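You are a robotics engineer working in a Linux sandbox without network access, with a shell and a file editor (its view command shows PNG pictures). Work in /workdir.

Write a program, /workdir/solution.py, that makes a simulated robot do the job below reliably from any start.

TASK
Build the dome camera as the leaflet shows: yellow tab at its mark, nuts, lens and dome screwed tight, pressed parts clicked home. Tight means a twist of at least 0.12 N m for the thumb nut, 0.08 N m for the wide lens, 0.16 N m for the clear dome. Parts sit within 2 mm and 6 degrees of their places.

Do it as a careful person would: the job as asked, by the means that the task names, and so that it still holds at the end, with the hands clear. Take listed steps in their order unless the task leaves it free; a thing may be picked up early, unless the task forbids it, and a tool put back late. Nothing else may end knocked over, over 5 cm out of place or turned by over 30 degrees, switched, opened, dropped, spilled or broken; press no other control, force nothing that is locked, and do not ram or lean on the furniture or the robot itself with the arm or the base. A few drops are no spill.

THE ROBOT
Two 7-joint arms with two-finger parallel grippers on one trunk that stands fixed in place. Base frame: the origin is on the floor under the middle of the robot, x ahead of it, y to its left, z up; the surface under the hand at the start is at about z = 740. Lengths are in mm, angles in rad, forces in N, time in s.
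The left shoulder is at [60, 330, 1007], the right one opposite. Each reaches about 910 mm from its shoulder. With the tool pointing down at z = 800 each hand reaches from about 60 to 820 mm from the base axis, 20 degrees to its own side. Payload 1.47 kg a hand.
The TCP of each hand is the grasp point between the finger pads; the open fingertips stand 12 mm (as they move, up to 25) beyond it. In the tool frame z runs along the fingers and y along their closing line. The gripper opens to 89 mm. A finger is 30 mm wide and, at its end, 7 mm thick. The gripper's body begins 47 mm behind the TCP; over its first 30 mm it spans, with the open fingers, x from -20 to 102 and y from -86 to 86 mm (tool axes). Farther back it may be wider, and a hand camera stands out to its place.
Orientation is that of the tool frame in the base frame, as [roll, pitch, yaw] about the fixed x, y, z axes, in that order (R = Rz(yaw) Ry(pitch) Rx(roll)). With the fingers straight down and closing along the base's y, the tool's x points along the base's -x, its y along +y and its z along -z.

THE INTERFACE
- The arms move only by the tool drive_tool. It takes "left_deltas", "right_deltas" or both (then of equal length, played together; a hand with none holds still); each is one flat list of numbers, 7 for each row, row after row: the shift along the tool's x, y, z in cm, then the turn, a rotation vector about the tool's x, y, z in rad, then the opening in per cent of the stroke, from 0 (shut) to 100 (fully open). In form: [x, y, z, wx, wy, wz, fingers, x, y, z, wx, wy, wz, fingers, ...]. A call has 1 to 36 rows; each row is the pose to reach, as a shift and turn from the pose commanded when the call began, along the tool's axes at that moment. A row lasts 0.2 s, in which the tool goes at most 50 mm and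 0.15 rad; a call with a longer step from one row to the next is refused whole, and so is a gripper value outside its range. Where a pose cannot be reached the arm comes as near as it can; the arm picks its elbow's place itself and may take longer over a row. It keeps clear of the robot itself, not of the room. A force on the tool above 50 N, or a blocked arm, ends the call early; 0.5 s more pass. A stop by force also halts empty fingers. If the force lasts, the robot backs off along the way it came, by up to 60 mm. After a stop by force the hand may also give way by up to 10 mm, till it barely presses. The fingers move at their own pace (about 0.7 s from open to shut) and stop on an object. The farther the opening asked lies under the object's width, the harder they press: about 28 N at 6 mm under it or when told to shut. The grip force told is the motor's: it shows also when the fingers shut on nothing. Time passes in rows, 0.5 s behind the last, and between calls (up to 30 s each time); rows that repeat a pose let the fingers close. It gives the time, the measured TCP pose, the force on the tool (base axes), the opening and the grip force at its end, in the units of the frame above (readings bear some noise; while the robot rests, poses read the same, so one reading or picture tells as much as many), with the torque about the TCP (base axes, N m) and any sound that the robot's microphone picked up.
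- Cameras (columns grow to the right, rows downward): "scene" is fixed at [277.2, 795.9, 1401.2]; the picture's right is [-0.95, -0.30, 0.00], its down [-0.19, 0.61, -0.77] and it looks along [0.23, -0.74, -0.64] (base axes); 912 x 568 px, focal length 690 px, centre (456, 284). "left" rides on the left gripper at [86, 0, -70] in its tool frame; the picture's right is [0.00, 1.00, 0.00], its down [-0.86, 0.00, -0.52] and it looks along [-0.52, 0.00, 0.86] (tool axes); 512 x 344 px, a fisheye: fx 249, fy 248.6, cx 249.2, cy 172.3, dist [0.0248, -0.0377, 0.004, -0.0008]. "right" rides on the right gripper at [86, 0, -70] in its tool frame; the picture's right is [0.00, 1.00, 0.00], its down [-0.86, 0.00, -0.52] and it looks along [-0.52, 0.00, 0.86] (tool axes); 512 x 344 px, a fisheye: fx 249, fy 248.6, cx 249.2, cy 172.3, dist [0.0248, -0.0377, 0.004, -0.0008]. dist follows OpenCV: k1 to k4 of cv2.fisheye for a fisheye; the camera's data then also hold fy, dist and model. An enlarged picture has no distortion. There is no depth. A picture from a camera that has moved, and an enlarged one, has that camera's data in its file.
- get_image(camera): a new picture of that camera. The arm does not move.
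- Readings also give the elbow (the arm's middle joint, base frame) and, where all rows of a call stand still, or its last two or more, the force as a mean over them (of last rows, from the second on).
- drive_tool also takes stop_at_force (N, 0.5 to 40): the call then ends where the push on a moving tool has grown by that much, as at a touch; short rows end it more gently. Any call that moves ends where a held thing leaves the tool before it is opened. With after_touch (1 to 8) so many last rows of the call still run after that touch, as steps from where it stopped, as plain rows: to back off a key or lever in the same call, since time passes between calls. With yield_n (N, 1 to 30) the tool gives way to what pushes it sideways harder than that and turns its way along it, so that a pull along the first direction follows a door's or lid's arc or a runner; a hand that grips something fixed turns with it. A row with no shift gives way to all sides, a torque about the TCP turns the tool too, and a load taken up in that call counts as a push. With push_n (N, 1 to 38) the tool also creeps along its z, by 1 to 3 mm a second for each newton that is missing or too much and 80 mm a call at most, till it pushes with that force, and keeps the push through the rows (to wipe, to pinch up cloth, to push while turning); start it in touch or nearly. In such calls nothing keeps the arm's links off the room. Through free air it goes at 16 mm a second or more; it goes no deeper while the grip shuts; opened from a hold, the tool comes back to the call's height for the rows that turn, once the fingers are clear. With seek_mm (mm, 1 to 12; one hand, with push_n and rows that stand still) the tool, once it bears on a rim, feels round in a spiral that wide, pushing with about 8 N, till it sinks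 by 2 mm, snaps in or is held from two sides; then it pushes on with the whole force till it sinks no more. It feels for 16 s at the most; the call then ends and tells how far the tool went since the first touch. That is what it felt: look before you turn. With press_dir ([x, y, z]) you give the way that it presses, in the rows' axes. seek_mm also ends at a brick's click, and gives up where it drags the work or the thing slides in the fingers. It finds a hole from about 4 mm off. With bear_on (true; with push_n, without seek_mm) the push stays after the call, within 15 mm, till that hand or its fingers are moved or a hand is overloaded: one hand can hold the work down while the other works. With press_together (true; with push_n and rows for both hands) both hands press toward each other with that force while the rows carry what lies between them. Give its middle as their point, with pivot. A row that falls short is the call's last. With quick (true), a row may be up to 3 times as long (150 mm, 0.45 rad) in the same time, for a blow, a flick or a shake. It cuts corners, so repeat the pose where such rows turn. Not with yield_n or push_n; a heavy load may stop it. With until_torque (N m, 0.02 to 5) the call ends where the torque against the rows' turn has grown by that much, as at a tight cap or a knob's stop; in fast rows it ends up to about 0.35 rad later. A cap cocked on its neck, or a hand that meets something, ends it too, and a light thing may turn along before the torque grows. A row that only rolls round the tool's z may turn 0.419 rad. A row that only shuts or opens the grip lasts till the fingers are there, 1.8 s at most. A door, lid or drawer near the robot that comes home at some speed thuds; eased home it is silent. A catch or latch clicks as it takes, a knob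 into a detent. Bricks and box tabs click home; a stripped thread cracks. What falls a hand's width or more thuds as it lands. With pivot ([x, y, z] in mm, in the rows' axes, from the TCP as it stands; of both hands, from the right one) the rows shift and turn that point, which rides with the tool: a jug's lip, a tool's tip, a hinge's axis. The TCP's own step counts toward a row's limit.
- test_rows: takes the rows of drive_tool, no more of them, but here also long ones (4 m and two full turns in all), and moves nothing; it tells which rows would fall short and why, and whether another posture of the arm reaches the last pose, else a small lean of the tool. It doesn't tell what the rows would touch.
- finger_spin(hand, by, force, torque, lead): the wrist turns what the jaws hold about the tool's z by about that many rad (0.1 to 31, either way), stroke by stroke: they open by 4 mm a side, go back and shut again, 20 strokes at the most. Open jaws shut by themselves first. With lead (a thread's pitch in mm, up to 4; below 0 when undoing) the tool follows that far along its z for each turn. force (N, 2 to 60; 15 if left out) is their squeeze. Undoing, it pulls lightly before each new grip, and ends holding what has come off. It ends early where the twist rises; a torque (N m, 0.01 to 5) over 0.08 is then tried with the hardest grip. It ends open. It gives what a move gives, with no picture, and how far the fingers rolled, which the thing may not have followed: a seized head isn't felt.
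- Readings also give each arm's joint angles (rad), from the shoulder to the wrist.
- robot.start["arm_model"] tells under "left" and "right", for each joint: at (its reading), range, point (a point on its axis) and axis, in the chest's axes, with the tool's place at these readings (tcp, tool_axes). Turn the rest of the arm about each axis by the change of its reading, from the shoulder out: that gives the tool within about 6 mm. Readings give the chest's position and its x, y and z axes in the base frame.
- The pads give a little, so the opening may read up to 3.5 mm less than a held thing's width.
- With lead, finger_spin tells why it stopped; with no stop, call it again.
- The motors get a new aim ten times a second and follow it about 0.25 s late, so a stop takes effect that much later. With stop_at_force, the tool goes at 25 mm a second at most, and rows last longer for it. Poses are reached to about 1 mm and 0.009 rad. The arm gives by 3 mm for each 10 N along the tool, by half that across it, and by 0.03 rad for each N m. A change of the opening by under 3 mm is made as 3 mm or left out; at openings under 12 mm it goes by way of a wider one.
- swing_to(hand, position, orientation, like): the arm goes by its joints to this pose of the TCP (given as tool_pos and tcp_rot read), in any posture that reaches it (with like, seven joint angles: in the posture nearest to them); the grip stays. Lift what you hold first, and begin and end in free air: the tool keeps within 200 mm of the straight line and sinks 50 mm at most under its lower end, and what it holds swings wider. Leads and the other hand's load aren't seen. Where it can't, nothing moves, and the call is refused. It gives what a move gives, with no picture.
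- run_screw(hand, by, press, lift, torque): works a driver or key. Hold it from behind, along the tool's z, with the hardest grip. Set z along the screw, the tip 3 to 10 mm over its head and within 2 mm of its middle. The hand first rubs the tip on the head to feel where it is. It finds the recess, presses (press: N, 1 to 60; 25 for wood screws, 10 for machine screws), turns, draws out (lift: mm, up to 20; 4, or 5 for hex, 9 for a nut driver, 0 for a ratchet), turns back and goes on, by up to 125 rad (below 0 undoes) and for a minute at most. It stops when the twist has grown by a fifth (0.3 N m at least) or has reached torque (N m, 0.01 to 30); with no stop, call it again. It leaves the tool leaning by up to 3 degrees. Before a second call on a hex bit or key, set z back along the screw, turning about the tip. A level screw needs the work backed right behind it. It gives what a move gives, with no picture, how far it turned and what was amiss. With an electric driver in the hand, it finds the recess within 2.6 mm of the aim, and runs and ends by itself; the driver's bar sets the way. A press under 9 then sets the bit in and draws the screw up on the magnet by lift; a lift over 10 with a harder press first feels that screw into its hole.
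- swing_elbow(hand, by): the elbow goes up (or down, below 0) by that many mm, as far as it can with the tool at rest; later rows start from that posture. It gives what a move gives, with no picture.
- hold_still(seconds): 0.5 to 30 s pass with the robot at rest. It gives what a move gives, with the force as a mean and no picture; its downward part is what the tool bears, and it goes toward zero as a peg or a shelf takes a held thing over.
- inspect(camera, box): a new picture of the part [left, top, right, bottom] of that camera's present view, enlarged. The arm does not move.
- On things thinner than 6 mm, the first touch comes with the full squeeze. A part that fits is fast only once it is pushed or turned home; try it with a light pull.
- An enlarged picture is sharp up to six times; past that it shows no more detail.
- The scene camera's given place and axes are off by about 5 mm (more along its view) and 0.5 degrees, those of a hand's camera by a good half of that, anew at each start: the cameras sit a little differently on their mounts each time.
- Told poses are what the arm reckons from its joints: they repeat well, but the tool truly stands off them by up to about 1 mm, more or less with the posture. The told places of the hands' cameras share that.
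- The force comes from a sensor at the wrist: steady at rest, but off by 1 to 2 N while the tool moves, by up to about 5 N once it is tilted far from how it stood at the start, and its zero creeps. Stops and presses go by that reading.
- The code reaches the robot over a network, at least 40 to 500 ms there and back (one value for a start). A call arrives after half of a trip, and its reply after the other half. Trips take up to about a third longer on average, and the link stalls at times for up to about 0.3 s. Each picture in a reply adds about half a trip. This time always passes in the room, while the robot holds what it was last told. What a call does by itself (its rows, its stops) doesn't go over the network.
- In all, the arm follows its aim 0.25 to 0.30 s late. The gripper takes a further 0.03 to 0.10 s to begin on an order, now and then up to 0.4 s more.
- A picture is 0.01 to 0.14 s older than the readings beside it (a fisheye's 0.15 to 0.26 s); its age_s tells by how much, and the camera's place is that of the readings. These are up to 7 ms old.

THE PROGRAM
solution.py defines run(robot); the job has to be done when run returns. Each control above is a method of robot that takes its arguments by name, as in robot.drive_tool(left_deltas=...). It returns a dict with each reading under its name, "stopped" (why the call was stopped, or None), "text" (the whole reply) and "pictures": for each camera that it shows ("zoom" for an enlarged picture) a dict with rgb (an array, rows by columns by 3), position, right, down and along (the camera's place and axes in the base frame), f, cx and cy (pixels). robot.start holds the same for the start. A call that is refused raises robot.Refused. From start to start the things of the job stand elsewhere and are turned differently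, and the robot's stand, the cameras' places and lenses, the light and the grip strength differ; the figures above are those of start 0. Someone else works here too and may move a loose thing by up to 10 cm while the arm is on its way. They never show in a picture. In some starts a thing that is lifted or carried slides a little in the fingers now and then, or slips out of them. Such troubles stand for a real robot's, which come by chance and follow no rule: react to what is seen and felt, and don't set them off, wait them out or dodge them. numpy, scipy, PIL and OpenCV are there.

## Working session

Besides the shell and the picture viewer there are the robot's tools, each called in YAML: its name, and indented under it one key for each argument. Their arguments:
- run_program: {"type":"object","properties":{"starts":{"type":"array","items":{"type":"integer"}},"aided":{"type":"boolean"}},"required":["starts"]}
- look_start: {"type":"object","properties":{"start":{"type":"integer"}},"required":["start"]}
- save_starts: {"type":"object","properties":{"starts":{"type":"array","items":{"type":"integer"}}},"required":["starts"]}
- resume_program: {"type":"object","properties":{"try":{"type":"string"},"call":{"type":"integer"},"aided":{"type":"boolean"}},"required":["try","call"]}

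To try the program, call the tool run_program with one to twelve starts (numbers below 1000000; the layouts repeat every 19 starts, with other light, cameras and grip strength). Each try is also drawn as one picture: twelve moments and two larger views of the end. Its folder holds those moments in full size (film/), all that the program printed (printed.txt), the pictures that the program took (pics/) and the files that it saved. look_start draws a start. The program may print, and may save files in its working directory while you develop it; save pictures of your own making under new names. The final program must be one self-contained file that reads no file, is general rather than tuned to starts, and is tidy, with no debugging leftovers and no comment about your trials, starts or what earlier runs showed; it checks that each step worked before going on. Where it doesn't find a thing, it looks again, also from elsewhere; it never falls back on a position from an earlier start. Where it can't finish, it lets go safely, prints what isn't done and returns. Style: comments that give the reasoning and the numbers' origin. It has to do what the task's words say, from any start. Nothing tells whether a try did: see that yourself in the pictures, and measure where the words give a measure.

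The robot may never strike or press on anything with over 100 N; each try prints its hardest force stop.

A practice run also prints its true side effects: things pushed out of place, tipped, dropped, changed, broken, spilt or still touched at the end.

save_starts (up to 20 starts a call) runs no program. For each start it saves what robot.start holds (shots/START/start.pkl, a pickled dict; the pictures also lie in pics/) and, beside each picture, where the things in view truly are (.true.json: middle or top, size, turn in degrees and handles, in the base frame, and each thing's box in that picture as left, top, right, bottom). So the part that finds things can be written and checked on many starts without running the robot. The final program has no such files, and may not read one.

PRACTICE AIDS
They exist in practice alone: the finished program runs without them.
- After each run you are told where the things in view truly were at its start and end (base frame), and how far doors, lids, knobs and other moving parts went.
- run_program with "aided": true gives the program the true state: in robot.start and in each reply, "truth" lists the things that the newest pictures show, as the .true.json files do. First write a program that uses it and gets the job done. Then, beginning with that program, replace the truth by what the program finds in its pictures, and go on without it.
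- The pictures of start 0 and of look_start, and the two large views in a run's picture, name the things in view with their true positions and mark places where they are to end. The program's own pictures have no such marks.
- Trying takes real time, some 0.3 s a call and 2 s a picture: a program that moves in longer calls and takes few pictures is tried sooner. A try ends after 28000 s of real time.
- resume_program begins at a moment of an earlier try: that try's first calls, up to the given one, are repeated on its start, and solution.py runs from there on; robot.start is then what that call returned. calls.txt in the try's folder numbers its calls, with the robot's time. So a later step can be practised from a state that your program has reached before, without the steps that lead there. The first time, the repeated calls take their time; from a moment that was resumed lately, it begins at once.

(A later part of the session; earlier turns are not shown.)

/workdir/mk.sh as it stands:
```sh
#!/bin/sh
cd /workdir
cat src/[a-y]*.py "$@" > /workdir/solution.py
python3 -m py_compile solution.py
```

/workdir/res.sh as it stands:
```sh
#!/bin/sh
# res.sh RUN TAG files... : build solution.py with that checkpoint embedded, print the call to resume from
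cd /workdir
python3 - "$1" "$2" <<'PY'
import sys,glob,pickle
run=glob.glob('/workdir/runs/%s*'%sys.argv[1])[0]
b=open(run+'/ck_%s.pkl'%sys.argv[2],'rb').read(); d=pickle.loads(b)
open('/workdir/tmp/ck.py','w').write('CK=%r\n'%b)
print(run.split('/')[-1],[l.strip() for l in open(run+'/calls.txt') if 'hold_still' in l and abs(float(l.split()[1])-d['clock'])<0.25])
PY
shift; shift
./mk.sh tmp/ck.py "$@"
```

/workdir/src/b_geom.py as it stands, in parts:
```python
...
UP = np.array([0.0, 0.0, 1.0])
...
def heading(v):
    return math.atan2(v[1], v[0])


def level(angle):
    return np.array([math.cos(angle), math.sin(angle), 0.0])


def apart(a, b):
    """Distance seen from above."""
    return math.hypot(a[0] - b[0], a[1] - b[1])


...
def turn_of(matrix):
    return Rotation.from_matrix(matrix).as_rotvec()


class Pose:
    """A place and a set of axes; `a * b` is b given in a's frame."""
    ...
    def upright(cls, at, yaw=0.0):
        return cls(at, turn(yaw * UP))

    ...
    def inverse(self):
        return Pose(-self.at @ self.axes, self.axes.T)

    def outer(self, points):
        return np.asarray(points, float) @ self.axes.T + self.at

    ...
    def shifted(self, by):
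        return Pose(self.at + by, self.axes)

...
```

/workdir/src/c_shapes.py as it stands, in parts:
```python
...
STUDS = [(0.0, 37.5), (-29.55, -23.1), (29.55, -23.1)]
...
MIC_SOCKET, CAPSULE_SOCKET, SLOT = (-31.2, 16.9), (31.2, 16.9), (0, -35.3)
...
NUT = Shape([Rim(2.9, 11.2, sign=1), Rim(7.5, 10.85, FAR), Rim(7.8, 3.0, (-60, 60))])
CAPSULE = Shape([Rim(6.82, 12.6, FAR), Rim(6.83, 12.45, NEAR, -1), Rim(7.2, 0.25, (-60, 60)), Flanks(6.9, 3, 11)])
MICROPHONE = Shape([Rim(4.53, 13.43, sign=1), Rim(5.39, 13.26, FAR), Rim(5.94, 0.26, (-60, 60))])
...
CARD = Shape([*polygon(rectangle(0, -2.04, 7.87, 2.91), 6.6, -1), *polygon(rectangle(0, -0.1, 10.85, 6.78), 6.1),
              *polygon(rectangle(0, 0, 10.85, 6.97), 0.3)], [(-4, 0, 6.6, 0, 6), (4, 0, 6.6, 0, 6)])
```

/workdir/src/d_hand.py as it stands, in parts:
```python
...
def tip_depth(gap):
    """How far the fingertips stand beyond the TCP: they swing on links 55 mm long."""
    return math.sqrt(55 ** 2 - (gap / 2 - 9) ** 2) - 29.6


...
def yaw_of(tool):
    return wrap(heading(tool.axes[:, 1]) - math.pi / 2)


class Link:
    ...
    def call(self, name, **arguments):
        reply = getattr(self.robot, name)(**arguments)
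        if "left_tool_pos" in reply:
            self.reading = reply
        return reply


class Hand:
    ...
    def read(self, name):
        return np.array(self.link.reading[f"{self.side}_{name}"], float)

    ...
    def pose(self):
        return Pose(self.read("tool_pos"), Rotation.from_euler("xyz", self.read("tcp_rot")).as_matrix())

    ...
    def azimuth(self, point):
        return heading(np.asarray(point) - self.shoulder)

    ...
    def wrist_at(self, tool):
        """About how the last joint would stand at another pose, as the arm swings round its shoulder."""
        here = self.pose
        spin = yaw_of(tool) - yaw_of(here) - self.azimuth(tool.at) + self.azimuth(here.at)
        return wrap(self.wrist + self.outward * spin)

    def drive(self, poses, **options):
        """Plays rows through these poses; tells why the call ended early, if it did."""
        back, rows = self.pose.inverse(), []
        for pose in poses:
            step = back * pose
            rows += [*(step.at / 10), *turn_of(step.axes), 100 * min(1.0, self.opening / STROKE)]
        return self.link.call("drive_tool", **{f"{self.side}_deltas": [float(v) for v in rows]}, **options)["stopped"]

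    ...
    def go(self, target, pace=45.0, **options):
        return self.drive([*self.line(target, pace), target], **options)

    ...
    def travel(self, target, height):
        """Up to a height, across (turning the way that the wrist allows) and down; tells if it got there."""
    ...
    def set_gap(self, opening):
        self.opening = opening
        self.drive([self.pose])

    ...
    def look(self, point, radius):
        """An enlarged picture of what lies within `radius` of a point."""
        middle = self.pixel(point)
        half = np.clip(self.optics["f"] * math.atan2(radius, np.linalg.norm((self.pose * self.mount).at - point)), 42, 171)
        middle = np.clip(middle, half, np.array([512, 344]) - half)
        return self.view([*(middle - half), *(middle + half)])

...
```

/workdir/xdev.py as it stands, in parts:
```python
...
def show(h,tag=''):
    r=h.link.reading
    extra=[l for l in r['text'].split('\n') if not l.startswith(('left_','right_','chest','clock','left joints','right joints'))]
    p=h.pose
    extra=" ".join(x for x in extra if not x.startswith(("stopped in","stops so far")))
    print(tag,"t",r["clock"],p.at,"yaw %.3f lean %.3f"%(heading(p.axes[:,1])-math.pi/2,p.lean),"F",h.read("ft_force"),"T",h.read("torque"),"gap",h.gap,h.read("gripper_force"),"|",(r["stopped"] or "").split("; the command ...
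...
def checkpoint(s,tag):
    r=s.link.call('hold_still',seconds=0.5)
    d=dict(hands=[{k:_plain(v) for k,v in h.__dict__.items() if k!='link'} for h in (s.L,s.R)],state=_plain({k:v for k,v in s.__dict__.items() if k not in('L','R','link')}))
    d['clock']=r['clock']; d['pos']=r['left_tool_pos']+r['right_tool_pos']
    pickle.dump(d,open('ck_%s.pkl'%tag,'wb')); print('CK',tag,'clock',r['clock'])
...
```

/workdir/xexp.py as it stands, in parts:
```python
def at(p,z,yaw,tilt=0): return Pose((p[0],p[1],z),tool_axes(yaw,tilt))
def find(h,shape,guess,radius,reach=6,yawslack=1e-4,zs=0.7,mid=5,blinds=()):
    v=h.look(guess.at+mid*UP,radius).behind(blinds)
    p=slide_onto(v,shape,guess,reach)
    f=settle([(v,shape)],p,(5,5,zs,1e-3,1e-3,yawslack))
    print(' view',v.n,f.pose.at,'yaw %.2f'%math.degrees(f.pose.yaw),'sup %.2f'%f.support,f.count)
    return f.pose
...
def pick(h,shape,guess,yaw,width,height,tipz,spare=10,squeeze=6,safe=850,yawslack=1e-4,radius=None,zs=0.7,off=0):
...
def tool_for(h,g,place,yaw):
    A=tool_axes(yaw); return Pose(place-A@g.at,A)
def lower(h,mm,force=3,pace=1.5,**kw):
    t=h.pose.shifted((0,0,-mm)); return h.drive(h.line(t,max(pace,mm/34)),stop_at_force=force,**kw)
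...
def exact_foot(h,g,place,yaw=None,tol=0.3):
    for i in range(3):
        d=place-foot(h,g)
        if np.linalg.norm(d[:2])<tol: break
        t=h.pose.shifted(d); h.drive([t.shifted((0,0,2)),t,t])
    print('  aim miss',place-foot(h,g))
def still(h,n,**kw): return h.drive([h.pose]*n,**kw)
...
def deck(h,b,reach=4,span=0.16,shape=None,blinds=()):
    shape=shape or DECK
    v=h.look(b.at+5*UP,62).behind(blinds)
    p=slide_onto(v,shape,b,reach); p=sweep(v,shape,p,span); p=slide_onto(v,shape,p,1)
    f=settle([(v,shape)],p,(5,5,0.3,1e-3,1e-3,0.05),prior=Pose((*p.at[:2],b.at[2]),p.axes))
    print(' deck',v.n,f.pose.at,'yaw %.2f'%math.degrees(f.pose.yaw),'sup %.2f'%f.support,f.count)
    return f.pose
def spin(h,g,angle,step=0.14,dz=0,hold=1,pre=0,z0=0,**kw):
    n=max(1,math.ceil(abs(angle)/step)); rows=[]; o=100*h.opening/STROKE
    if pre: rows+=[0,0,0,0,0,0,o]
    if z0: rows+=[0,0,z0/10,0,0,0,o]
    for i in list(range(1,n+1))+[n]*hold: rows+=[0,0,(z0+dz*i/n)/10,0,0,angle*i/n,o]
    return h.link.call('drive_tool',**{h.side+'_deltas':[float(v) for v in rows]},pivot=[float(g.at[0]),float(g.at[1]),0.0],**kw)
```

```bash
cd /workdir && cat runs/020*/printed.txt | cut -c1-250
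```

```text
resumed [0.1 0.1 0.1 0.  0.  0. ]
 deck 0 [527.74  38.48 755.15] yaw 123.49 sup 0.78 255
 view 1 [495.17  17.54 759.89] yaw -0.00 sup 0.95 135
turn t 326.3 [486.9  20.7 789.8] yaw -3.547 lean 0.002 F [-2.2  1.1  4.5] T [-0.01  0.06  0.02] gap 15.2 28.1 |  
turn t 332.2 [486.4  21.  789.4] yaw -3.550 lean 0.000 F [-1.5  1.5  4.4] T [-0.02  0.09  0.02] gap 14.4 19.1 |  
turn t 338.9 [487.   20.6 789.4] yaw -3.554 lean 0.005 F [-0.7  0.   3.5] T [-0.05  0.02  0.01] gap 14.4 19.6 |  
turn t 345.2 [487.3  20.5 788.7] yaw -3.550 lean 0.006 F [-0.4  0.6  4.1] T [-0.03  0.06  0.01] gap 14.8 27.7 |  
 view 2 [494.34  17.05 758.43] yaw -0.00 sup 0.93 135
 deck 3 [527.44  37.99 755.14] yaw 122.58 sup 0.68 255
turn t 352.6 [487.   20.6 788.4] yaw -3.547 lean 0.004 F [-0.8  0.   3.6] T [-0.02  0.04  0.  ] gap 15.2 19.0 |  
turn t 359.1 [487.5  20.2 788.6] yaw -3.550 lean 0.003 F [-1.5  0.8  6.1] T [0.03 0.04 0.02] gap 15.2 27.8 |  
turn t 365.8 [486.3  20.4 787.5] yaw -3.550 lean 0.005 F [-1.4  0.8  3.6] T [-0.06  0.12  0.  ] gap 14.4 19.5 |  
turn t 372.3 [487.4  19.9 787.4] yaw -3.554 lean 0.003 F [ 1.7 -1.2  3.1] T [-0.08  0.04  0.  ] gap 14.4 20.3 |  
 view 4 [493.58  16.92 757.53] yaw -0.00 sup 0.91 135
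 deck 5 [526.    37.31 754.88] yaw 122.11 sup 0.78 255
turn t 380.4 [486.9  21.  787.2] yaw -3.542 lean 0.004 F [-1.7  1.6  3.8] T [-0.01 -0.02  0.01] gap 15.2 27.6 |  
turn t 386.2 [486.9  20.8 787.2] yaw -3.552 lean 0.002 F [-1.   1.8  4.5] T [-0.06  0.05  0.02] gap 15.2 17.9 |  
turn t 392.0 [486.7  15.6 786.5] yaw -2.948 lean 0.003 F [-0.1  0.9  0. ] T [-0.07  0.07 -0.03] gap 14.4 27.6 | stopped in row 7 (left hand): the torque grew by the amount asked 
clock: 392.0
left_tool_pos: [486.7, 15.6, 786.5]
left_tcp_rot: [3.14, -0.003, 0.194]
left_ft_force: [-0.1, 0.9, 0.0]
left_torque: [-0.07, 0.07, -0.03]
left_finger_gap: 14.4
left_gripper_force: 27.6
left_joint angles: [1.45, 0.681, -0.897, 1.958, 0.712, 0.85, 0.356]
left_elbow: [126.0, 125.8, 1214.0]
right_tool_pos: [449.7, -380.0, 950.3]
right_tcp_rot: [-3.138, -0.004, 2.843]
right_ft_force: [0.5, 0.4, -0.5]
right_torque: [-0.03, 0.07, -0.01]
right_finger_gap: 30.0
right_gripper_force: 0.0
right_joint angles: [0.457, -0.276, -0.546, 2.334, -0.166, 1.054, -2.834]
right_elbow: [39.0, -371.0, 1301.1]
left joints allow a turn about the tool's z of: [4.538, -2.967]
chest position: [-0.0, -0.0, 1007.0]
chest axes: [[1.0, 0.0, 0.0], [0.0, 1.0, 0.0], [0.0, 0.0, 1.0]]
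stopped in row 7 (left hand): the torque grew by the amount asked; the commanded pose is now the measured one
CK n2 clock 393.2
real 198
```

```bash
cd /workdir && cat >> xexp.py <<'EOF'
def twist(h,g):
    r=(h.pose.at-(h.pose*g).at)/1000
    return h.read('torque')[2]+np.cross(r,h.read('ft_force'))[2]
EOF
cat > e7.py <<'EOF'
def main(robot,s):
    L,R=s.L,s.R; g=s.g
    L.opening=20
    spin(L,g,-1.0,pre=1); 
    s.bd=deck(L,s.bd)
    L.opening=9; spin(L,g,0,pre=1,hold=3); show(L,'grip'); print(twist(L,g))
    spin(L,g,0,z0=5,hold=3); show(L,'press'); print(twist(L,g))
    for i in range(16):
        spin(L,g,0.05,hold=2); show(L,'turn'); print('   twist %.3f'%twist(L,g))
        if i%3==2: s.bd=deck(L,s.bd)
        if abs(twist(L,g))>0.25: break
    L.drive([L.pose.shifted((0,0,5))]*2); show(L,'unpress')
    L.set_gap(20); s.bd=deck(L,s.bd)
    checkpoint(s,'n3')
EOF
./res.sh 020 n2 xdev.py xexp.py e7.py
```

```text
020_start0 ['225 393.2 s hold_still']
```

resume_program:
  try: "020_start0"
  call: 225

```text
start 0: the program ran to its end; ended at 424 s after 29 calls; force stops 0; side effects: none; picture: runs/021_start0/film.png
truly, at the start (base frame, mm): camera base middle [524.0, 42.0, 752.0], turned 129.0 degrees; spacer sleeve middle [506.0, 176.0, 745.0], turned 43.0 degrees; spacer sleeve middle [659.0, 41.0, 745.0], turned -25.0 degrees; spacer sleeve middle [386.0, 10.0, 745.0], turned 13.0 degrees; round board middle [598.0, 287.0, 763.0], turned -118.0 degrees; drying capsule middle [526.0, 372.0, 755.0], turned -29.0 degrees; light seal middle [414.0, -163.0, 753.0], turned 93.0 degrees; dome liner middle [622.0, -170.0, 760.0], turned 62.0 degrees; thumb nut middle [561.0, 207.0, 754.0], turned -130.0 degrees; thumb nut middle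 [485.0, 292.0, 754.0], turned -104.0 degrees; thumb nut middle [512.0, 319.0, 754.0], turned 47.0 degrees; microphone middle [512.0, 436.0, 755.0], turned 136.0 degrees; radio card middle [477.0, 399.0, 751.0], turned 153.0 degrees; night module middle [720.0, 67.0, 750.0], turned -51.0 degrees; infrared ring middle [511.0, -159.0, 755.0], turned 153.0 degrees; wide lens middle [408.0, -251.0, 754.0], turned -1.0 degrees
truly, at the end (base frame, mm): camera base middle [531.0, 30.0, 752.0], turned 109.0 degrees; spacer sleeve middle [496.0, 18.0, 749.0], turned 171.0 degrees; spacer sleeve middle [563.0, 9.0, 749.0], turned 119.0 degrees; spacer sleeve middle [544.0, 66.0, 749.0], turned 96.0 degrees; round board middle [532.0, 29.0, 770.0], turned 109.0 degrees; drying capsule middle [526.0, 372.0, 755.0], turned -29.0 degrees; light seal middle [414.0, -163.0, 753.0], turned 93.0 degrees; dome liner middle [622.0, -170.0, 760.0], turned 62.0 degrees; thumb nut middle [561.0, 207.0, 754.0], turned -130.0 degrees; thumb nut middle [495.0, 18.0, 763.0], turned 49.0 degrees; thumb nut middle [512.0, 319.0, 754.0], turned 47.0 degrees; microphone middle [512.0, 436.0, 755.0], turned 136.0 degrees; radio card middle [477.0, 399.0, 751.0], turned 153.0 degrees; night module middle [720.0, 67.0, 750.0], turned -51.0 degrees; infrared ring middle [511.0, -159.0, 755.0], turned 153.0 degrees; wide lens middle [408.0, -251.0, 754.0], turned -1.0 degrees
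t 400.9 [492.2   9.3 786.2] yaw -1.990 lean 0.003 F [-5.3  2.5  9.6] T [0.02 0.13 0.04] gap 14.8 27.9 |  
   twist -0.011
turn t 402.2 [492.    9.4 786. ] yaw -2.044 lean 0.007 F [-3.6  1.6  8.1] T [0.07 0.1  0.01] gap 14.8 28.0 |  
   twist -0.024
turn t 403.4 [491.6   9.5 785.8] yaw -2.091 lean 0.011 F [-1.1  1.3  6.8] T [-0.04  0.05 -0.03] gap 14.4 28.2 |  
   twist -0.044
 deck 1 [527.08  39.89 754.89] yaw 127.37 sup 0.82 256
turn t 404.8 [491.3   9.8 785.5] yaw -2.140 lean 0.014 F [-1.8  1.4  6.3] T [0.   0.08 0.06] gap 14.4 27.8 |  
   twist 0.040
turn t 406.1 [491.1  10.  785.3] yaw -2.187 lean 0.013 F [-1.   1.1  6.3] T [-0.06  0.08  0.09] gap 14.4 27.8 |  
   twist 0.077
turn t 407.3 [491.1  10.2 785.2] yaw -2.240 lean 0.007 F [-1.2  1.2  6.6] T [-0.08  0.05  0.09] gap 14.4 28.0 |  
   twist 0.075
 deck 2 [528.24  39.65 755.08] yaw 126.58 sup 0.69 257
turn t 408.8 [491.   10.6 785.1] yaw -2.285 lean 0.011 F [-1.4  0.8  6.7] T [0.04 0.02 0.11] gap 14.4 28.0 |  
   twist 0.096
turn t 410.0 [491.   10.8 785. ] yaw -2.334 lean 0.008 F [-0.9  1.   6.4] T [-0.05  0.06  0.1 ] gap 14.4 27.9 |  
   twist 0.088
turn t 411.2 [490.5  11.  785. ] yaw -2.390 lean 0.014 F [-0.4  1.4  6.2] T [-0.06  0.02  0.11] gap 14.4 27.5 |  
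   twist 0.098
 deck 3 [529.36  38.23 754.76] yaw 124.70 sup 0.81 257
turn t 412.7 [490.6  11.4 785. ] yaw -2.435 lean 0.011 F [-0.2  1.   4.5] T [-0.03  0.07  0.13] gap 14.4 28.1 |  
   twist 0.122
turn t 413.9 [489.9  11.7 784.9] yaw -2.486 lean 0.007 F [0.1 0.6 4. ] T [-0.11  0.    0.12] gap 14.4 27.9 |  
   twist 0.116
turn t 415.2 [489.9  12.1 784.8] yaw -2.538 lean 0.013 F [-0.1  1.1  5.1] T [-0.05  0.01  0.1 ] gap 14.4 28.0 |  
   twist 0.091
 deck 4 [531.36  35.09 754.64] yaw 119.43 sup 0.81 257
turn t 416.6 [489.4  12.2 784.9] yaw -2.587 lean 0.010 F [0.  0.4 4.6] T [-0.1   0.05  0.1 ] gap 14.4 28.0 |  
   twist 0.097
turn t 417.8 [489.6  12.8 784.8] yaw -2.634 lean 0.014 F [0.8 0.2 3.5] T [0.01 0.05 0.08] gap 14.8 27.8 |  
   twist 0.082
turn t 419.1 [489.1  13.3 784.8] yaw -2.687 lean 0.013 F [1.7 0.5 3.8] T [0.05 0.03 0.08] gap 14.8 27.8 |  
   twist 0.082
 deck 5 [532.84  31.43 754.66] yaw 113.25 sup 0.81 257
turn t 420.5 [488.7  13.8 784.7] yaw -2.737 lean 0.016 F [1.5 0.7 3.9] T [0.03 0.   0.09] gap 14.8 27.5 |  
   twist 0.089
unpress t 421.5 [487.3  14.2 786.3] yaw -2.741 lean 0.009 F [ 0.5  0.5 -0.3] T [-0.03  0.14  0.04] gap 14.4 28.1 |  
 deck 6 [531.85  28.91 754.82] yaw 109.08 sup 0.80 255
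CK n3 clock 424.2
real 116
```

```bash
cd /workdir && head -12 runs/021*/printed.txt | cut -c1-250
```

```text
resumed [ 0.2 -0.1 -0.1  0.   0.   0. ]
 deck 0 [526.03  40.7  754.8 ] yaw 126.75 sup 0.80 254
grip t 398.1 [492.2   9.5 786.5] yaw -1.943 lean 0.004 F [ 0.1  0.3 -0.1] T [-0.08  0.01  0.  ] gap 15.2 27.8 |  
-0.00020702165786862952
press t 399.7 [492.4   9.4 786.5] yaw -1.941 lean 0.004 F [-4.4  2.1  9.7] T [0.04 0.11 0.04] gap 15.2 27.9 |  
-0.002466260151088834
turn t 400.9 [492.2   9.3 786.2] yaw -1.990 lean 0.003 F [-5.3  2.5  9.6] T [0.02 0.13 0.04] gap 14.8 27.9 |  
   twist -0.011
turn t 402.2 [492.    9.4 786. ] yaw -2.044 lean 0.007 F [-3.6  1.6  8.1] T [0.07 0.1  0.01] gap 14.8 28.0 |  
   twist -0.024
turn t 403.4 [491.6   9.5 785.8] yaw -2.091 lean 0.011 F [-1.1  1.3  6.8] T [-0.04  0.05 -0.03] gap 14.4 28.2 |  
   twist -0.044
```

```bash
cd /workdir && cat > e7.py <<'EOF'
def main(robot,s):
    L,R=s.L,s.R; g=s.g
    L.opening=20
    def regrip(yaw):
        L.set_gap(20)
        n=find(L,NUT,Pose.upright((*s.bd.outer((*STUDS[0],0))[:2],756.7)),20,reach=2,zs=0.3)
        t=tool_for(L,g,np.r_[n.at[:2],756.7],yaw); L.go(t)
        s.bd=deck(L,s.bd,span=0.3)
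        L.opening=0; spin(L,g,0,pre=1,hold=1); show(L,'grip'); print(twist(L,g))
    for F,a in ((20,0.2),(20,0.2),(30,0.25),(30,0.25),(20,-0.15),(20,-0.15)):
        regrip(heading(s.bd.outer((*STUDS[0],0))-s.bd.at)+0.15)
        spin(L,g,0,hold=2,push_n=F); show(L,'press'); print('   twist %.3f'%twist(L,g))
        spin(L,g,a,step=0.05,hold=1,push_n=F); show(L,'turn'); print('   twist %.3f'%twist(L,g))
        L.drive([L.pose.shifted((0,0,F*0.33))]*2); show(L,'unpress')
    regrip(heading(s.bd.outer((*STUDS[0],0))-s.bd.at)+0.15)
EOF
./res.sh 021 n3 xdev.py xexp.py e7.py
```

```text
021_start0 ['254 424.2 s hold_still']
```

resume_program:
  try: "021_start0"
  call: 254

```text
start 0: the program ran to its end; ended at 479 s after 53 calls; force stops 0; side effects: dome nut1 is still touched; picture: runs/022_start0/film.png
truly, at the start (base frame, mm): camera base middle [524.0, 42.0, 752.0], turned 129.0 degrees; spacer sleeve middle [506.0, 176.0, 745.0], turned 43.0 degrees; spacer sleeve middle [659.0, 41.0, 745.0], turned -25.0 degrees; spacer sleeve middle [386.0, 10.0, 745.0], turned 13.0 degrees; round board middle [598.0, 287.0, 763.0], turned -118.0 degrees; drying capsule middle [526.0, 372.0, 755.0], turned -29.0 degrees; light seal middle [414.0, -163.0, 753.0], turned 93.0 degrees; dome liner middle [622.0, -170.0, 760.0], turned 62.0 degrees; thumb nut middle [561.0, 207.0, 754.0], turned -130.0 degrees; thumb nut middle [485.0, 292.0, 754.0], turned -104.0 degrees; thumb nut middle [512.0, 319.0, 754.0], turned 47.0 degrees; microphone middle [512.0, 436.0, 755.0], turned 136.0 degrees; radio card middle [477.0, 399.0, 751.0], turned 153.0 degrees; night module middle [720.0, 67.0, 750.0], turned -51.0 degrees; infrared ring middle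 [511.0, -159.0, 755.0], turned 153.0 degrees; wide lens middle [408.0, -251.0, 754.0], turned -1.0 degrees
truly, at the end (base frame, mm): camera base middle [535.0, 30.0, 752.0], turned 106.0 degrees; spacer sleeve middle [499.0, 21.0, 749.0], turned 167.0 degrees; spacer sleeve middle [566.0, 8.0, 749.0], turned 116.0 degrees; spacer sleeve middle [550.0, 66.0, 749.0], turned 92.0 degrees; round board middle [535.0, 31.0, 770.0], turned 106.0 degrees; drying capsule middle [526.0, 372.0, 755.0], turned -29.0 degrees; light seal middle [414.0, -163.0, 753.0], turned 93.0 degrees; dome liner middle [622.0, -170.0, 760.0], turned 62.0 degrees; thumb nut middle [561.0, 207.0, 754.0], turned -130.0 degrees; thumb nut middle [499.0, 20.0, 763.0], turned 12.0 degrees; thumb nut middle [512.0, 319.0, 754.0], turned 47.0 degrees; microphone middle [512.0, 436.0, 755.0], turned 136.0 degrees; radio card middle [477.0, 399.0, 751.0], turned 153.0 degrees; night module middle [720.0, 67.0, 750.0], turned -51.0 degrees; infrared ring middle [511.0, -159.0, 755.0], turned 153.0 degrees; wide lens middle [408.0, -251.0, 754.0], turned -1.0 degrees
press t 446.5 [487.9  12.8 782.3] yaw -2.653 lean 0.002 F [-12.    7.2  28. ] T [ 0.15 -0.03  0.13] gap 15.2 27.9 |  
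   twist 0.026
turn t 448.3 [487.8  14.9 782.2] yaw -2.903 lean 0.005 F [-12.1   6.8  27.5] T [ 0.03 -0.12  0.23] gap 15.2 27.9 |  
   twist 0.149
unpress t 449.4 [488.1  14.8 782.4] yaw -2.906 lean 0.002 F [-2.7  1.6  9. ] T [-0.06 -0.12  0.14] gap 15.2 27.9 |  
 view 6 [496.78  16.64 756.78] yaw 0.00 sup 0.89 135
 deck 7 [533.27  29.05 754.76] yaw 107.96 sup 0.78 256
grip t 454.3 [486.8  13.5 782.7] yaw -2.681 lean 0.008 F [-0.4  0.2  2.4] T [-0.13  0.01  0.02] gap 15.2 26.6 |  
0.016924771042059604
press t 455.5 [487.3  13.3 782.2] yaw -2.674 lean 0.005 F [-13.6   6.7  31. ] T [ 0.24 -0.04  0.13] gap 14.8 26.9 |  
   twist 0.026
turn t 457.3 [488.   15.5 781.9] yaw -2.921 lean 0.001 F [-11.2   6.4  29. ] T [ 0.05 -0.07  0.22] gap 14.8 25.9 |  
   twist 0.145
unpress t 458.4 [488.2  15.5 782.1] yaw -2.926 lean 0.003 F [-0.5  1.   8.8] T [-0.09 -0.06  0.08] gap 14.4 25.5 |  
 view 8 [497.73  17.7  756.75] yaw 0.00 sup 0.88 135
 deck 9 [534.37  29.05 754.95] yaw 106.21 sup 0.77 256
grip t 463.0 [487.7  13.4 783. ] yaw -2.686 lean 0.008 F [ 1.  -1.6  1.9] T [-0.15  0.02 -0.04] gap 14.8 27.7 |  
-0.023912617923600894
press t 464.2 [488.1  13.4 782.4] yaw -2.683 lean 0.002 F [-7.5  2.5 19.4] T [-0.05 -0.13  0.08] gap 14.8 27.6 |  
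   twist 0.032
turn t 465.6 [489.2  11.8 782.2] yaw -2.535 lean 0.004 F [-6.4  2.1 19. ] T [ 0.16  0.06 -0.02] gap 14.8 28.6 |  
   twist -0.066
unpress t 466.6 [489.4  11.8 782.3] yaw -2.535 lean 0.005 F [-1.1 -1.1  6.6] T [ 0.02 -0.02  0.  ] gap 14.8 27.8 |  
 view 10 [498.17  18.35 756.73] yaw -0.00 sup 0.90 135
 deck 11 [534.97  29.86 755.04] yaw 107.06 sup 0.80 256
grip t 471.1 [489.3  14.5 784. ] yaw -2.702 lean 0.002 F [ 0.5  0.3 -0.1] T [-0.05  0.07  0.01] gap 14.4 28.0 |  
0.009441608328247019
press t 472.4 [489.9  14.5 782.4] yaw -2.701 lean 0.003 F [-7.8  3.6 18.7] T [0.14 0.08 0.09] gap 14.4 28.1 |  
   twist 0.033
turn t 473.8 [490.8  13.  782.5] yaw -2.556 lean 0.003 F [-8.4  4.4 19.8] T [ 0.16 -0.04  0.03] gap 14.4 28.1 |  
   twist -0.042
unpress t 474.8 [491.   13.  782.6] yaw -2.556 lean 0.002 F [0.1 0.3 4.5] T [ 0.03 -0.06  0.02] gap 14.4 27.6 |  
 view 12 [498.55  18.02 756.73] yaw -0.00 sup 0.94 135
 deck 13 [535.66  30.17 755.14] yaw 107.23 sup 0.80 254
grip t 479.1 [489.6  15.1 784.3] yaw -2.693 lean 0.007 F [ 0.1  0.4 -0.3] T [-0.06  0.02  0.02] gap 14.8 27.8 |  
0.017261508124548686
real 288
```

```bash
cd /workdir && head -26 runs/022*/printed.txt | cut -c1-250
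```

```text
resumed [0.  0.1 0.1 0.  0.  0. ]
 view 0 [494.69  16.75 756.73] yaw 0.00 sup 0.89 135
 deck 1 [531.91  28.77 754.82] yaw 109.01 sup 0.77 255
grip t 427.9 [487.6  12.7 787.5] yaw -2.662 lean 0.007 F [ 0.6 -0.1 -0.2] T [-0.03  0.08 -0.01] gap 14.4 28.1 |  
-0.006902313914539673
press t 429.2 [488.2  12.8 784.8] yaw -2.657 lean 0.004 F [-5.   4.4 15.6] T [0.09 0.05 0.05] gap 14.4 28.2 |  
   twist -0.005
turn t 430.8 [488.5  14.  782.2] yaw -2.851 lean 0.008 F [-5.7  4.5 19.2] T [ 0.01 -0.06  0.1 ] gap 14.4 28.4 |  
   twist 0.048
unpress t 431.9 [488.6  13.9 782.3] yaw -2.852 lean 0.006 F [0.7 0.8 6.2] T [-0.06 -0.08  0.07] gap 14.4 27.9 |  
 view 2 [495.5   15.98 756.73] yaw 0.00 sup 0.89 135
 deck 3 [531.94  28.46 754.73] yaw 109.37 sup 0.78 256
grip t 436.4 [485.1  12.6 783.9] yaw -2.667 lean 0.005 F [ 0.1  0.  -0.3] T [-0.06 -0.01 -0.01] gap 14.8 27.5 |  
-0.00960671567803881
press t 437.6 [485.7  12.7 782.7] yaw -2.662 lean 0.002 F [-8.6  4.9 19.7] T [0.09 0.01 0.08] gap 14.8 28.3 |  
   twist 0.008
turn t 439.4 [485.7  14.4 782.2] yaw -2.859 lean 0.002 F [-7.7  5.4 19.6] T [0.08 0.   0.13] gap 14.8 28.1 |  
   twist 0.066
unpress t 440.4 [485.9  14.3 782.3] yaw -2.861 lean 0.003 F [-1.1  1.9  5.3] T [-0.01 -0.04  0.09] gap 14.8 27.6 |  
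 view 4 [495.79  17.17 756.71] yaw 0.00 sup 0.92 135
 deck 5 [532.37  28.97 754.69] yaw 108.15 sup 0.79 255
grip t 445.3 [487.2  12.9 783.8] yaw -2.660 lean 0.010 F [0.2 0.5 0. ] T [-0.08  0.05  0.01] gap 15.2 28.3 |  
0.007059586942736913
press t 446.5 [487.9  12.8 782.3] yaw -2.653 lean 0.002 F [-12.    7.2  28. ] T [ 0.15 -0.03  0.13] gap 15.2 27.9 |  
   twist 0.026
turn t 448.3 [487.8  14.9 782.2] yaw -2.903 lean 0.005 F [-12.1   6.8  27.5] T [ 0.03 -0.12  0.23] gap 15.2 27.9 |  
```

```bash
cd /workdir && cat >> xexp.py <<'EOF'
def tru(h,name=None,near=None):
    r=h.link.call('inspect',camera=h.side,box=[100,20,400,320])
    T=[t for t in r['truth'] if name is None or t['name']==name]
    if near is not None: T=sorted(T,key=lambda t:apart(t['centre'],near))[:1]
    return T
EOF
cat > e7.py <<'EOF'
def main(robot,s):
    L,R=s.L,s.R; g=s.g
    st=s.bd.outer((*STUDS[0],0))
    def rel():
        T=tru(L); n=min([t for t in T if t['name']=='thumb nut'],key=lambda t:apart(t['centre'],st)); b=[t for t in T if t['name']=='camera base'][0]
        return 'nut %s %s base %s rel %.1f'%(n['yaw'],n['foot_top_z'],b['yaw'],n['yaw']-b['yaw'])
    def line(tag):
        print(tag,'z %.1f yaw %.1f'%(L.pose.at[2],math.degrees(yaw_of(L.pose))),L.read('ft_force'),'gap',L.gap,'twist %.3f'%twist(L,g),rel(),L.link.reading['stopped'] or '',L.link.reading.get('sound',''))
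    print(tru(L,'thumb nut',st)); print(tru(L,'round board'))
    def regrip(yaw):
        L.set_gap(20); line('open')
        s.bd=deck(L,s.bd,span=0.3)
        n=find(L,NUT,Pose.upright((*s.bd.outer((*STUDS[0],0))[:2],756.7)),20,reach=2,zs=0.3)
        t=tool_for(L,g,np.r_[n.at[:2],756.7],yaw); L.go(t)
        L.opening=0; spin(L,g,0,pre=1,hold=1); line('grip')
    for F,a in ((8,0.15),(8,0.15),(10,0.15),(10,-0.15)):
        regrip(heading(s.bd.outer((*STUDS[0],0))-s.bd.at)+0.15)
        for k in range(3):
            spin(L,g,a,step=0.05,hold=1,push_n=F); line('turn')
        L.drive([L.pose.shifted((0,0,F*0.45))]*2); line('unpress')
EOF
./res.sh 020 n2 xdev.py xexp.py e7.py
```

```text
020_start0 ['225 393.2 s hold_still']
```

resume_program:
  try: "020_start0"
  call: 225
  aided: true

```text
start 0: the program ran to its end; ended at 435 s after 62 calls; force stops 0; side effects: dome nut1 is still touched; picture: runs/023_start0/film.png
truly, at the start (base frame, mm): camera base middle [524.0, 42.0, 752.0], turned 129.0 degrees; spacer sleeve middle [506.0, 176.0, 745.0], turned 43.0 degrees; spacer sleeve middle [659.0, 41.0, 745.0], turned -25.0 degrees; spacer sleeve middle [386.0, 10.0, 745.0], turned 13.0 degrees; round board middle [598.0, 287.0, 763.0], turned -118.0 degrees; drying capsule middle [526.0, 372.0, 755.0], turned -29.0 degrees; light seal middle [414.0, -163.0, 753.0], turned 93.0 degrees; dome liner middle [622.0, -170.0, 760.0], turned 62.0 degrees; thumb nut middle [561.0, 207.0, 754.0], turned -130.0 degrees; thumb nut middle [485.0, 292.0, 754.0], turned -104.0 degrees; thumb nut middle [512.0, 319.0, 754.0], turned 47.0 degrees; microphone middle [512.0, 436.0, 755.0], turned 136.0 degrees; radio card middle [477.0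, 399.0, 751.0], turned 153.0 degrees; night module middle [720.0, 67.0, 750.0], turned -51.0 degrees; infrared ring middle [511.0, -159.0, 755.0], turned 153.0 degrees; wide lens middle [408.0, -251.0, 754.0], turned -1.0 degrees
truly, at the end (base frame, mm): camera base middle [531.0, 37.0, 752.0], turned 118.0 degrees; spacer sleeve middle [498.0, 19.0, 749.0], turned 180.0 degrees; spacer sleeve middle [566.0, 22.0, 749.0], turned 128.0 degrees; spacer sleeve middle [538.0, 75.0, 749.0], turned 105.0 degrees; round board middle [532.0, 37.0, 770.0], turned 119.0 degrees; drying capsule middle [526.0, 372.0, 755.0], turned -29.0 degrees; light seal middle [414.0, -163.0, 753.0], turned 93.0 degrees; dome liner middle [622.0, -170.0, 760.0], turned 62.0 degrees; thumb nut middle [561.0, 207.0, 754.0], turned -130.0 degrees; thumb nut middle [498.0, 19.0, 763.0], turned 57.0 degrees; thumb nut middle [512.0, 319.0, 754.0], turned 47.0 degrees; microphone middle [512.0, 436.0, 755.0], turned 136.0 degrees; radio card middle [477.0, 399.0, 751.0], turned 153.0 degrees; night module middle [720.0, 67.0, 750.0], turned -51.0 degrees; infrared ring middle [511.0, -159.0, 755.0], turned 153.0 degrees; wide lens middle [408.0, -251.0, 754.0], turned -1.0 degrees
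.7 [-2.4  2.6  7.6] gap 14.8 twist -0.038 nut 76.0 [757.0, 769.0] base 126.0 rel -50.0  
unpress z 786.1 yaw -164.7 [ 1.8  0.7 -0.1] gap 14.8 twist 0.008 nut 76.0 [757.0, 769.0] base 126.0 rel -50.0  
open z 786.2 yaw -164.7 [ 0.3  0.3 -0.1] gap 19.9 twist -0.002 nut 76.0 [757.0, 769.0] base 126.0 rel -50.0  
 deck 2 [527.45  38.97 755.38] yaw 125.86 sup 0.73 257
 view 3 [494.7   16.87 756.81] yaw 0.00 sup 0.99 135
grip z 787.1 yaw -136.8 [0.1 0.5 0. ] gap 14.8 twist 0.007 nut 75.0 [757.0, 769.0] base 125.0 rel -50.0  
turn z 786.9 yaw -145.0 [-1.8  2.7  7.4] gap 14.8 twist 0.112 nut 68.0 [757.0, 769.0] base 123.0 rel -55.0  
turn z 786.6 yaw -153.8 [-1.4  1.8  6.5] gap 15.2 twist 0.091 nut 66.0 [757.0, 769.0] base 122.0 rel -56.0  
turn z 786.0 yaw -162.3 [-0.5  3.   7.4] gap 15.2 twist 0.053 nut 66.0 [757.0, 769.0] base 122.0 rel -56.0  
unpress z 786.0 yaw -162.4 [2.  1.7 2.1] gap 15.2 twist 0.050 nut 66.0 [757.0, 769.0] base 122.0 rel -56.0  
open z 785.0 yaw -162.6 [ 0.3  0.4 -0.4] gap 20.3 twist -0.003 nut 66.0 [757.0, 769.0] base 122.0 rel -56.0  
 deck 4 [530.09  37.24 755.23] yaw 121.66 sup 0.75 257
 view 5 [495.9   17.43 756.74] yaw 0.00 sup 0.93 135
grip z 787.7 yaw -135.6 [ 0.   0.6 -0.5] gap 14.4 twist -0.004 nut 66.0 [757.0, 769.0] base 122.0 rel -56.0  
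turn z 787.1 yaw -143.7 [-3.1  2.5  9.2] gap 14.4 twist 0.126 nut 63.0 [757.0, 769.0] base 120.0 rel -57.0  
turn z 787.0 yaw -152.2 [-2.8  2.8 10.2] gap 14.8 twist 0.127 nut 56.0 [757.0, 769.0] base 118.0 rel -62.0  
turn z 786.3 yaw -160.9 [-0.5  2.1  7.7] gap 15.2 twist 0.081 nut 55.0 [757.0, 769.0] base 117.0 rel -62.0  
unpress z 786.4 yaw -161.2 [2.6 1.3 2.1] gap 15.2 twist 0.026 nut 54.0 [757.0, 769.0] base 117.0 rel -63.0  
open z 785.4 yaw -161.6 [ 0.4  0.6 -0.4] gap 19.9 twist -0.004 nut 54.0 [757.0, 769.0] base 117.0 rel -63.0  
 deck 6 [532.48  34.83 755.34] yaw 116.90 sup 0.72 256
 view 7 [496.8   17.73 756.79] yaw 0.00 sup 0.90 135
grip z 787.5 yaw -139.5 [-0.5  0.2 -0.2] gap 14.8 twist -0.004 nut 54.0 [757.0, 769.0] base 117.0 rel -63.0  
turn z 786.9 yaw -131.1 [-3.6  2.1 10. ] gap 15.2 twist -0.066 nut 56.0 [757.0, 769.0] base 119.0 rel -63.0  
turn z 785.9 yaw -122.3 [-1.6  1.6  9.4] gap 15.2 twist 0.000 nut 57.0 [757.0, 769.0] base 119.0 rel -62.0  
turn z 785.2 yaw -113.6 [-0.7  0.4  7.2] gap 15.2 twist 0.043 nut 57.0 [757.0, 769.0] base 119.0 rel -62.0  
unpress z 785.1 yaw -113.8 [2.6 0.1 1.4] gap 15.2 twist -0.010 nut 57.0 [757.0, 769.0] base 118.0 rel -61.0  
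real 168
```

```bash
cd /workdir && head -14 runs/023*/printed.txt | cut -c1-450
```

```text
resumed [ 0.2 -0.1 -0.1  0.   0.   0. ]
[{'name': 'thumb nut', 'centre': [495.0, 18.0, 763.0], 'size': [15.0, 15.0, 12.0], 'yaw': 79.0, 'tilt': 0, 'foot_top_z': [757.0, 769.0]}]
[{'name': 'round board', 'centre': [526.0, 41.0, 770.0], 'size': [96.0, 96.0, 30.0], 'yaw': 127.0, 'tilt': 0, 'foot_top_z': [755.0, 785.0]}]
open z 786.6 yaw -168.8 [ 0.3  0.6 -0.3] gap 19.6 twist -0.005 nut 79.0 [757.0, 769.0] base 127.0 rel -48.0  
 deck 0 [528.23  39.98 755.33] yaw 124.65 sup 0.53 256
 view 1 [494.63  17.15 756.79] yaw 0.00 sup 0.99 135
grip z 787.7 yaw -139.1 [ 0.3  0.3 -0.3] gap 15.2 twist 0.010 nut 79.0 [757.0, 769.0] base 127.0 rel -48.0  
turn z 787.2 yaw -147.2 [-3.8  2.7  8.4] gap 15.2 twist 0.082 nut 76.0 [757.0, 769.0] base 126.0 rel -50.0  
turn z 786.8 yaw -156.1 [-1.8  2.5  8. ] gap 15.2 twist 0.034 nut 76.0 [757.0, 769.0] base 126.0 rel -50.0  
turn z 786.1 yaw -164.7 [-2.4  2.6  7.6] gap 14.8 twist -0.038 nut 76.0 [757.0, 769.0] base 126.0 rel -50.0  
unpress z 786.1 yaw -164.7 [ 1.8  0.7 -0.1] gap 14.8 twist 0.008 nut 76.0 [757.0, 769.0] base 126.0 rel -50.0  
open z 786.2 yaw -164.7 [ 0.3  0.3 -0.1] gap 19.9 twist -0.002 nut 76.0 [757.0, 769.0] base 126.0 rel -50.0  
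 deck 2 [527.45  38.97 755.38] yaw 125.86 sup 0.73 257
 view 3 [494.7   16.87 756.81] yaw 0.00 sup 0.99 135
```

```bash
cd /workdir
cat >> xexp.py <<'EOF'
def brief(h,tag,g=None,ref=None):
    r=h.link.reading; extra=[l for l in r['text'].split('\n') if not l.startswith(('left_','right_','chest','clock','left joints','right joints','stopped in','stops so','truth'))]
    w=''
    if g is not None:
        p=ref.inverse()*(h.pose*g); w='%s %s'%(p.at,np.degrees(turn_of(p.axes)).round(1))
    print(tag,'t%.0f'%r['clock'],w,'F',h.read('ft_force'),'gap',h.gap,(r['stopped'] or '').split('; the comm')[0][-45:],' '.join(extra)[:150])
def bestyaw(h,p,yaws):
    return min(yaws,key=lambda y:max(0,abs(h.wrist_at(at(p,800,y)))-2.0))
def over(s,h,g,local,yaw,shape=None,clear=35):
    """look at the deck from a pose with this yaw, then hover"""
    t=at(s.bd.at+30*level(yaw),s.bd.at[2]+clear+g.at[2]+8,yaw)
    h.travel(t,860); s.bd=deck(h,s.bd,shape=shape)
    place=s.bd.outer(local)
    t=tool_for(h,g,place,yaw); h.go(Pose((*t.at[:2],h.pose.at[2]),t.axes)); h.go(t,pace=10); exact_foot(h,g,place)
def thumb(h,top,yaw,forces,off=0,ref=None):
    h.opening=0; t=at(top+off*level(yaw),top[2]+tip_depth(0)+6,yaw); h.go(Pose((*t.at[:2],h.pose.at[2]),t.axes)); h.go(t)
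    g=Pose((0,0,tip_depth(0)+0.7))
    lower(h,14,force=3,pace=1); brief(h,' touch',g,ref)
    for F in forces:
        still(h,5,push_n=F); brief(h,' press %d'%F,g,ref)
    h.go(h.pose.shifted((0,0,45)),pace=10)
EOF
cat > e8.py <<'EOF'
def main(robot,s):
    L,R=s.L,s.R
    s.bd=Pose.upright((*s.bd.at[:2],755.0),s.bd.yaw)
    for name,shape,w,hh,sock in (('drying capsule',CAPSULE,14,13,CAPSULE_SOCKET),('microphone',MICROPHONE,11.8,13.5,MIC_SOCKET)):
        g=pick(L,shape,s.T[name][0],0.8,w,hh,7,off=0)
        a=heading(s.bd.outer((*sock,0))-s.bd.at); yaw=bestyaw(L,s.bd.at,[a,a+math.pi])
        over(s,L,g,(*sock,9),yaw)
        L.look(s.bd.outer((*sock,7)),25)
        lower(L,8,force=3,pace=1); brief(L,name,g,s.bd)
        for F in (6,12): still(L,4,push_n=F); brief(L,' push %d'%F,g,s.bd)
        L.drive([L.pose.shifted((0,0,4))]*2)
        L.set_gap(w+6); L.go(L.pose.shifted((0,0,20)),pace=10)
        find(L,shape,s.bd*Pose((*sock,2)),20,reach=2,zs=2)
        thumb(L,s.bd.outer((*sock,1.6+hh+4)),yaw,(10,20,30,38),ref=s.bd)
        find(L,shape,s.bd*Pose((*sock,2)),20,reach=2,zs=2)
    checkpoint(s,'mic')
    # card: flat to a clear spot, then stand it up
    c=s.T['radio card'][0]
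    yaw=bestyaw(L,c.at,[c.yaw+math.pi/2,c.yaw-math.pi/2])
    g=pick(L,CARD,c,yaw,21.7,6.6,1.5,yawslack=0.05)
    spot=np.array([600,290,748.0]); az=L.azimuth(spot)
    want=Pose.upright(spot+1*UP,az-math.pi/2); t=want*g.inverse()
    L.travel(t.shifted((0,0,10)),830); lower(L,14,force=3); brief(L,'card down',g,want)
    L.set_gap(32); L.go(L.pose.shifted((0,0,25)),pace=10)
    s.card=find(L,CARD,want.shifted((0,0,-1)),25,yawslack=0.05,zs=0.3)
    checkpoint(s,'card_flat')
EOF
./res.sh 017 board xdev.py xexp.py e8.py
```

```text
017_start0 ['104 197.1 s hold_still']
```

resume_program:
  try: "017_start0"
  call: 104

```text
start 0: the program ran to its end; ended at 304 s after 73 calls; force stops 0; side effects: none; picture: runs/024_start0/film.png
truly, at the start (base frame, mm): camera base middle [524.0, 42.0, 752.0], turned 129.0 degrees; spacer sleeve middle [506.0, 176.0, 745.0], turned 43.0 degrees; spacer sleeve middle [659.0, 41.0, 745.0], turned -25.0 degrees; spacer sleeve middle [386.0, 10.0, 745.0], turned 13.0 degrees; round board middle [598.0, 287.0, 763.0], turned -118.0 degrees; drying capsule middle [526.0, 372.0, 755.0], turned -29.0 degrees; light seal middle [414.0, -163.0, 753.0], turned 93.0 degrees; dome liner middle [622.0, -170.0, 760.0], turned 62.0 degrees; thumb nut middle [561.0, 207.0, 754.0], turned -130.0 degrees; thumb nut middle [485.0, 292.0, 754.0], turned -104.0 degrees; thumb nut middle [512.0, 319.0, 754.0], turned 47.0 degrees; microphone middle [512.0, 436.0, 755.0], turned 136.0 degrees; radio card middle [477.0, 399.0, 751.0], turned 153.0 degrees; night module middle [720.0, 67.0, 750.0], turned -51.0 degrees; infrared ring middle [511.0, -159.0, 755.0], turned 153.0 degrees; wide lens middle [408.0, -251.0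, 754.0], turned -1.0 degrees
truly, at the end (base frame, mm): camera base middle [524.0, 44.0, 752.0], turned 131.0 degrees; spacer sleeve middle [495.0, 19.0, 749.0], turned -164.0 degrees; spacer sleeve middle [522.0, 81.0, 749.0], turned 117.0 degrees; round board middle [524.0, 43.0, 770.0], turned 131.0 degrees; drying capsule middle [490.0, 56.0, 764.0], turned 79.0 degrees; light seal middle [414.0, -163.0, 753.0], turned 93.0 degrees; dome liner middle [622.0, -170.0, 760.0], turned 62.0 degrees; thumb nut middle [561.0, 207.0, 754.0], turned -130.0 degrees; thumb nut middle [485.0, 292.0, 754.0], turned -104.0 degrees; thumb nut middle [512.0, 319.0, 754.0], turned 47.0 degrees; microphone middle [532.0, 8.0, 765.0], turned -171.0 degrees; radio card middle [600.0, 291.0, 751.0], turned -94.0 degrees; night module middle [720.0, 67.0, 750.0], turned -51.0 degrees; infrared ring middle [511.0, -159.0, 755.0], turned 153.0 degrees; wide lens middle [408.0, -251.0, 754.0], turned -1.0 degrees; camera shell middle [587.0, -309.0, 768.0], turned 89.0 degrees
.  0.6 0.2] gap 14.1 e on the tool changed by as much as was asked 
 push 6 t219 [32.   16.96  0.28] [  1.   -0.3 -46.2] F [-1.8  1.5  3.6] gap 14.1  
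 push 12 t220 [32.58 16.84 -1.42] [  1.1  -0.3 -46.1] F [-5.5  4.2 10.4] gap 14.1  
 view 4 [493.4   53.6  757.74] yaw 128.27 sup 0.80 123
 touch t229 [31.84 16.54 14.79] [-43.9 174.4  -0.3] F [0.1 0.5 0.7] gap 0.0 e on the tool changed by as much as was asked 
 press 10 t231 [32.19 16.41 13.79] [-43.9 174.4  -0.1] F [-3.5  2.2  9.1] gap 0.0  
 press 20 t232 [32.2  16.5  12.19] [  43.9 -174.6    0. ] F [-8.7  5.3 19.1] gap 0.0  
 press 30 t234 [31.58 16.35 11.79] [  44.  -174.2   -0. ] F [-11.3   7.9  29. ] gap 0.0  
 press 38 t236 [30.99 16.12 11.49] [  44.1 -174.1    0. ] F [-14.7   9.8  37.7] gap 0.0  
 view 5 [492.85  53.16 758.42] yaw 128.27 sup 0.80 89
 view 6 [512.45 435.83 748.16] yaw 136.00 sup 1.00 130
gripped t 247.3 [512.7 436.  780.7] yaw 0.804 lean 0.004 F [0.3 0.2 0. ] T [-0.02  0.05  0.01] gap 12.0 23.3 |  
 in hand view 7 [ 0.36 -0.05 32.54] [ 0.44  0.03 32.52] [-0.  0. -0.] sup 1.00 129
 deck 8 [526.01  38.77 755.99] yaw 128.66 sup 0.64 264
  aim miss [-0.11 -0.24 -0.29]
microphone t258 [-31.9   17.18   2.09] [-0.2  0.3 61.2] F [ 0.3 -0.1  2.1] gap 12.0  
 push 6 t259 [-32.64  17.4   -0.51] [-0.   0.5 61.1] F [ 0.4 -0.9  3.8] gap 12.0  
 push 12 t261 [-33.78  17.31  -1.31] [-0.1  0.4 61.1] F [-2.1  0.1 11.4] gap 12.0  
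 view 10 [533.37   3.3  758.9 ] yaw 128.66 sup 0.90 130
 touch t270 [-31.4   17.21  14.85] [ 44.8 173.9   0.6] F [ 0.  -0.2  1.6] gap 0.0 e on the tool changed by as much as was asked 
 press 10 t272 [-33.79  17.75  12.75] [ 45.  174.3   0.1] F [ 0.1 -2.   9. ] gap 0.0  
 press 20 t274 [-37.73  18.91  10.35] [ -45.  -174.     0.2] F [-0.7 -4.9 17.8] gap 0.0  
 press 30 t275 [-39.27  18.66   9.55] [ -44.9 -173.8    0.3] F [-6.2 -2.3 30.9] gap 0.0  
 press 38 t277 [-40.22  17.87   9.35] [ -44.7 -173.8    0.3] F [-8.6  0.4 39.6] gap 0.0  
 view 11 [532.24   3.98 758.15] yaw 128.66 sup 0.79 28
CK mic clock 280.0
 view 12 [477.64 399.11 748.24] yaw 152.61 sup 0.85 132
gripped t 290.3 [477.8 399.2 775.5] yaw -2.046 lean 0.003 F [ 0.3  0.2 -0.2] T [-0.03  0.06  0.01] gap 22.0 27.2 |  
 in hand view 13 [-0.1  -0.15 27.26] [ 0.01  0.03 27.31] [ 0.01  0.   -0.  ] sup 0.96 84
card down t300 [-0.3  -0.15 -0.6 ] [-0.3  0.3 -0.1] F [0.1 0.3 0.3] gap 22.0 e on the tool changed by as much as was asked 
 view 14 [599.94 290.1  748.05] yaw -94.09 sup 0.82 132
CK card_flat clock 303.9
real 272
```

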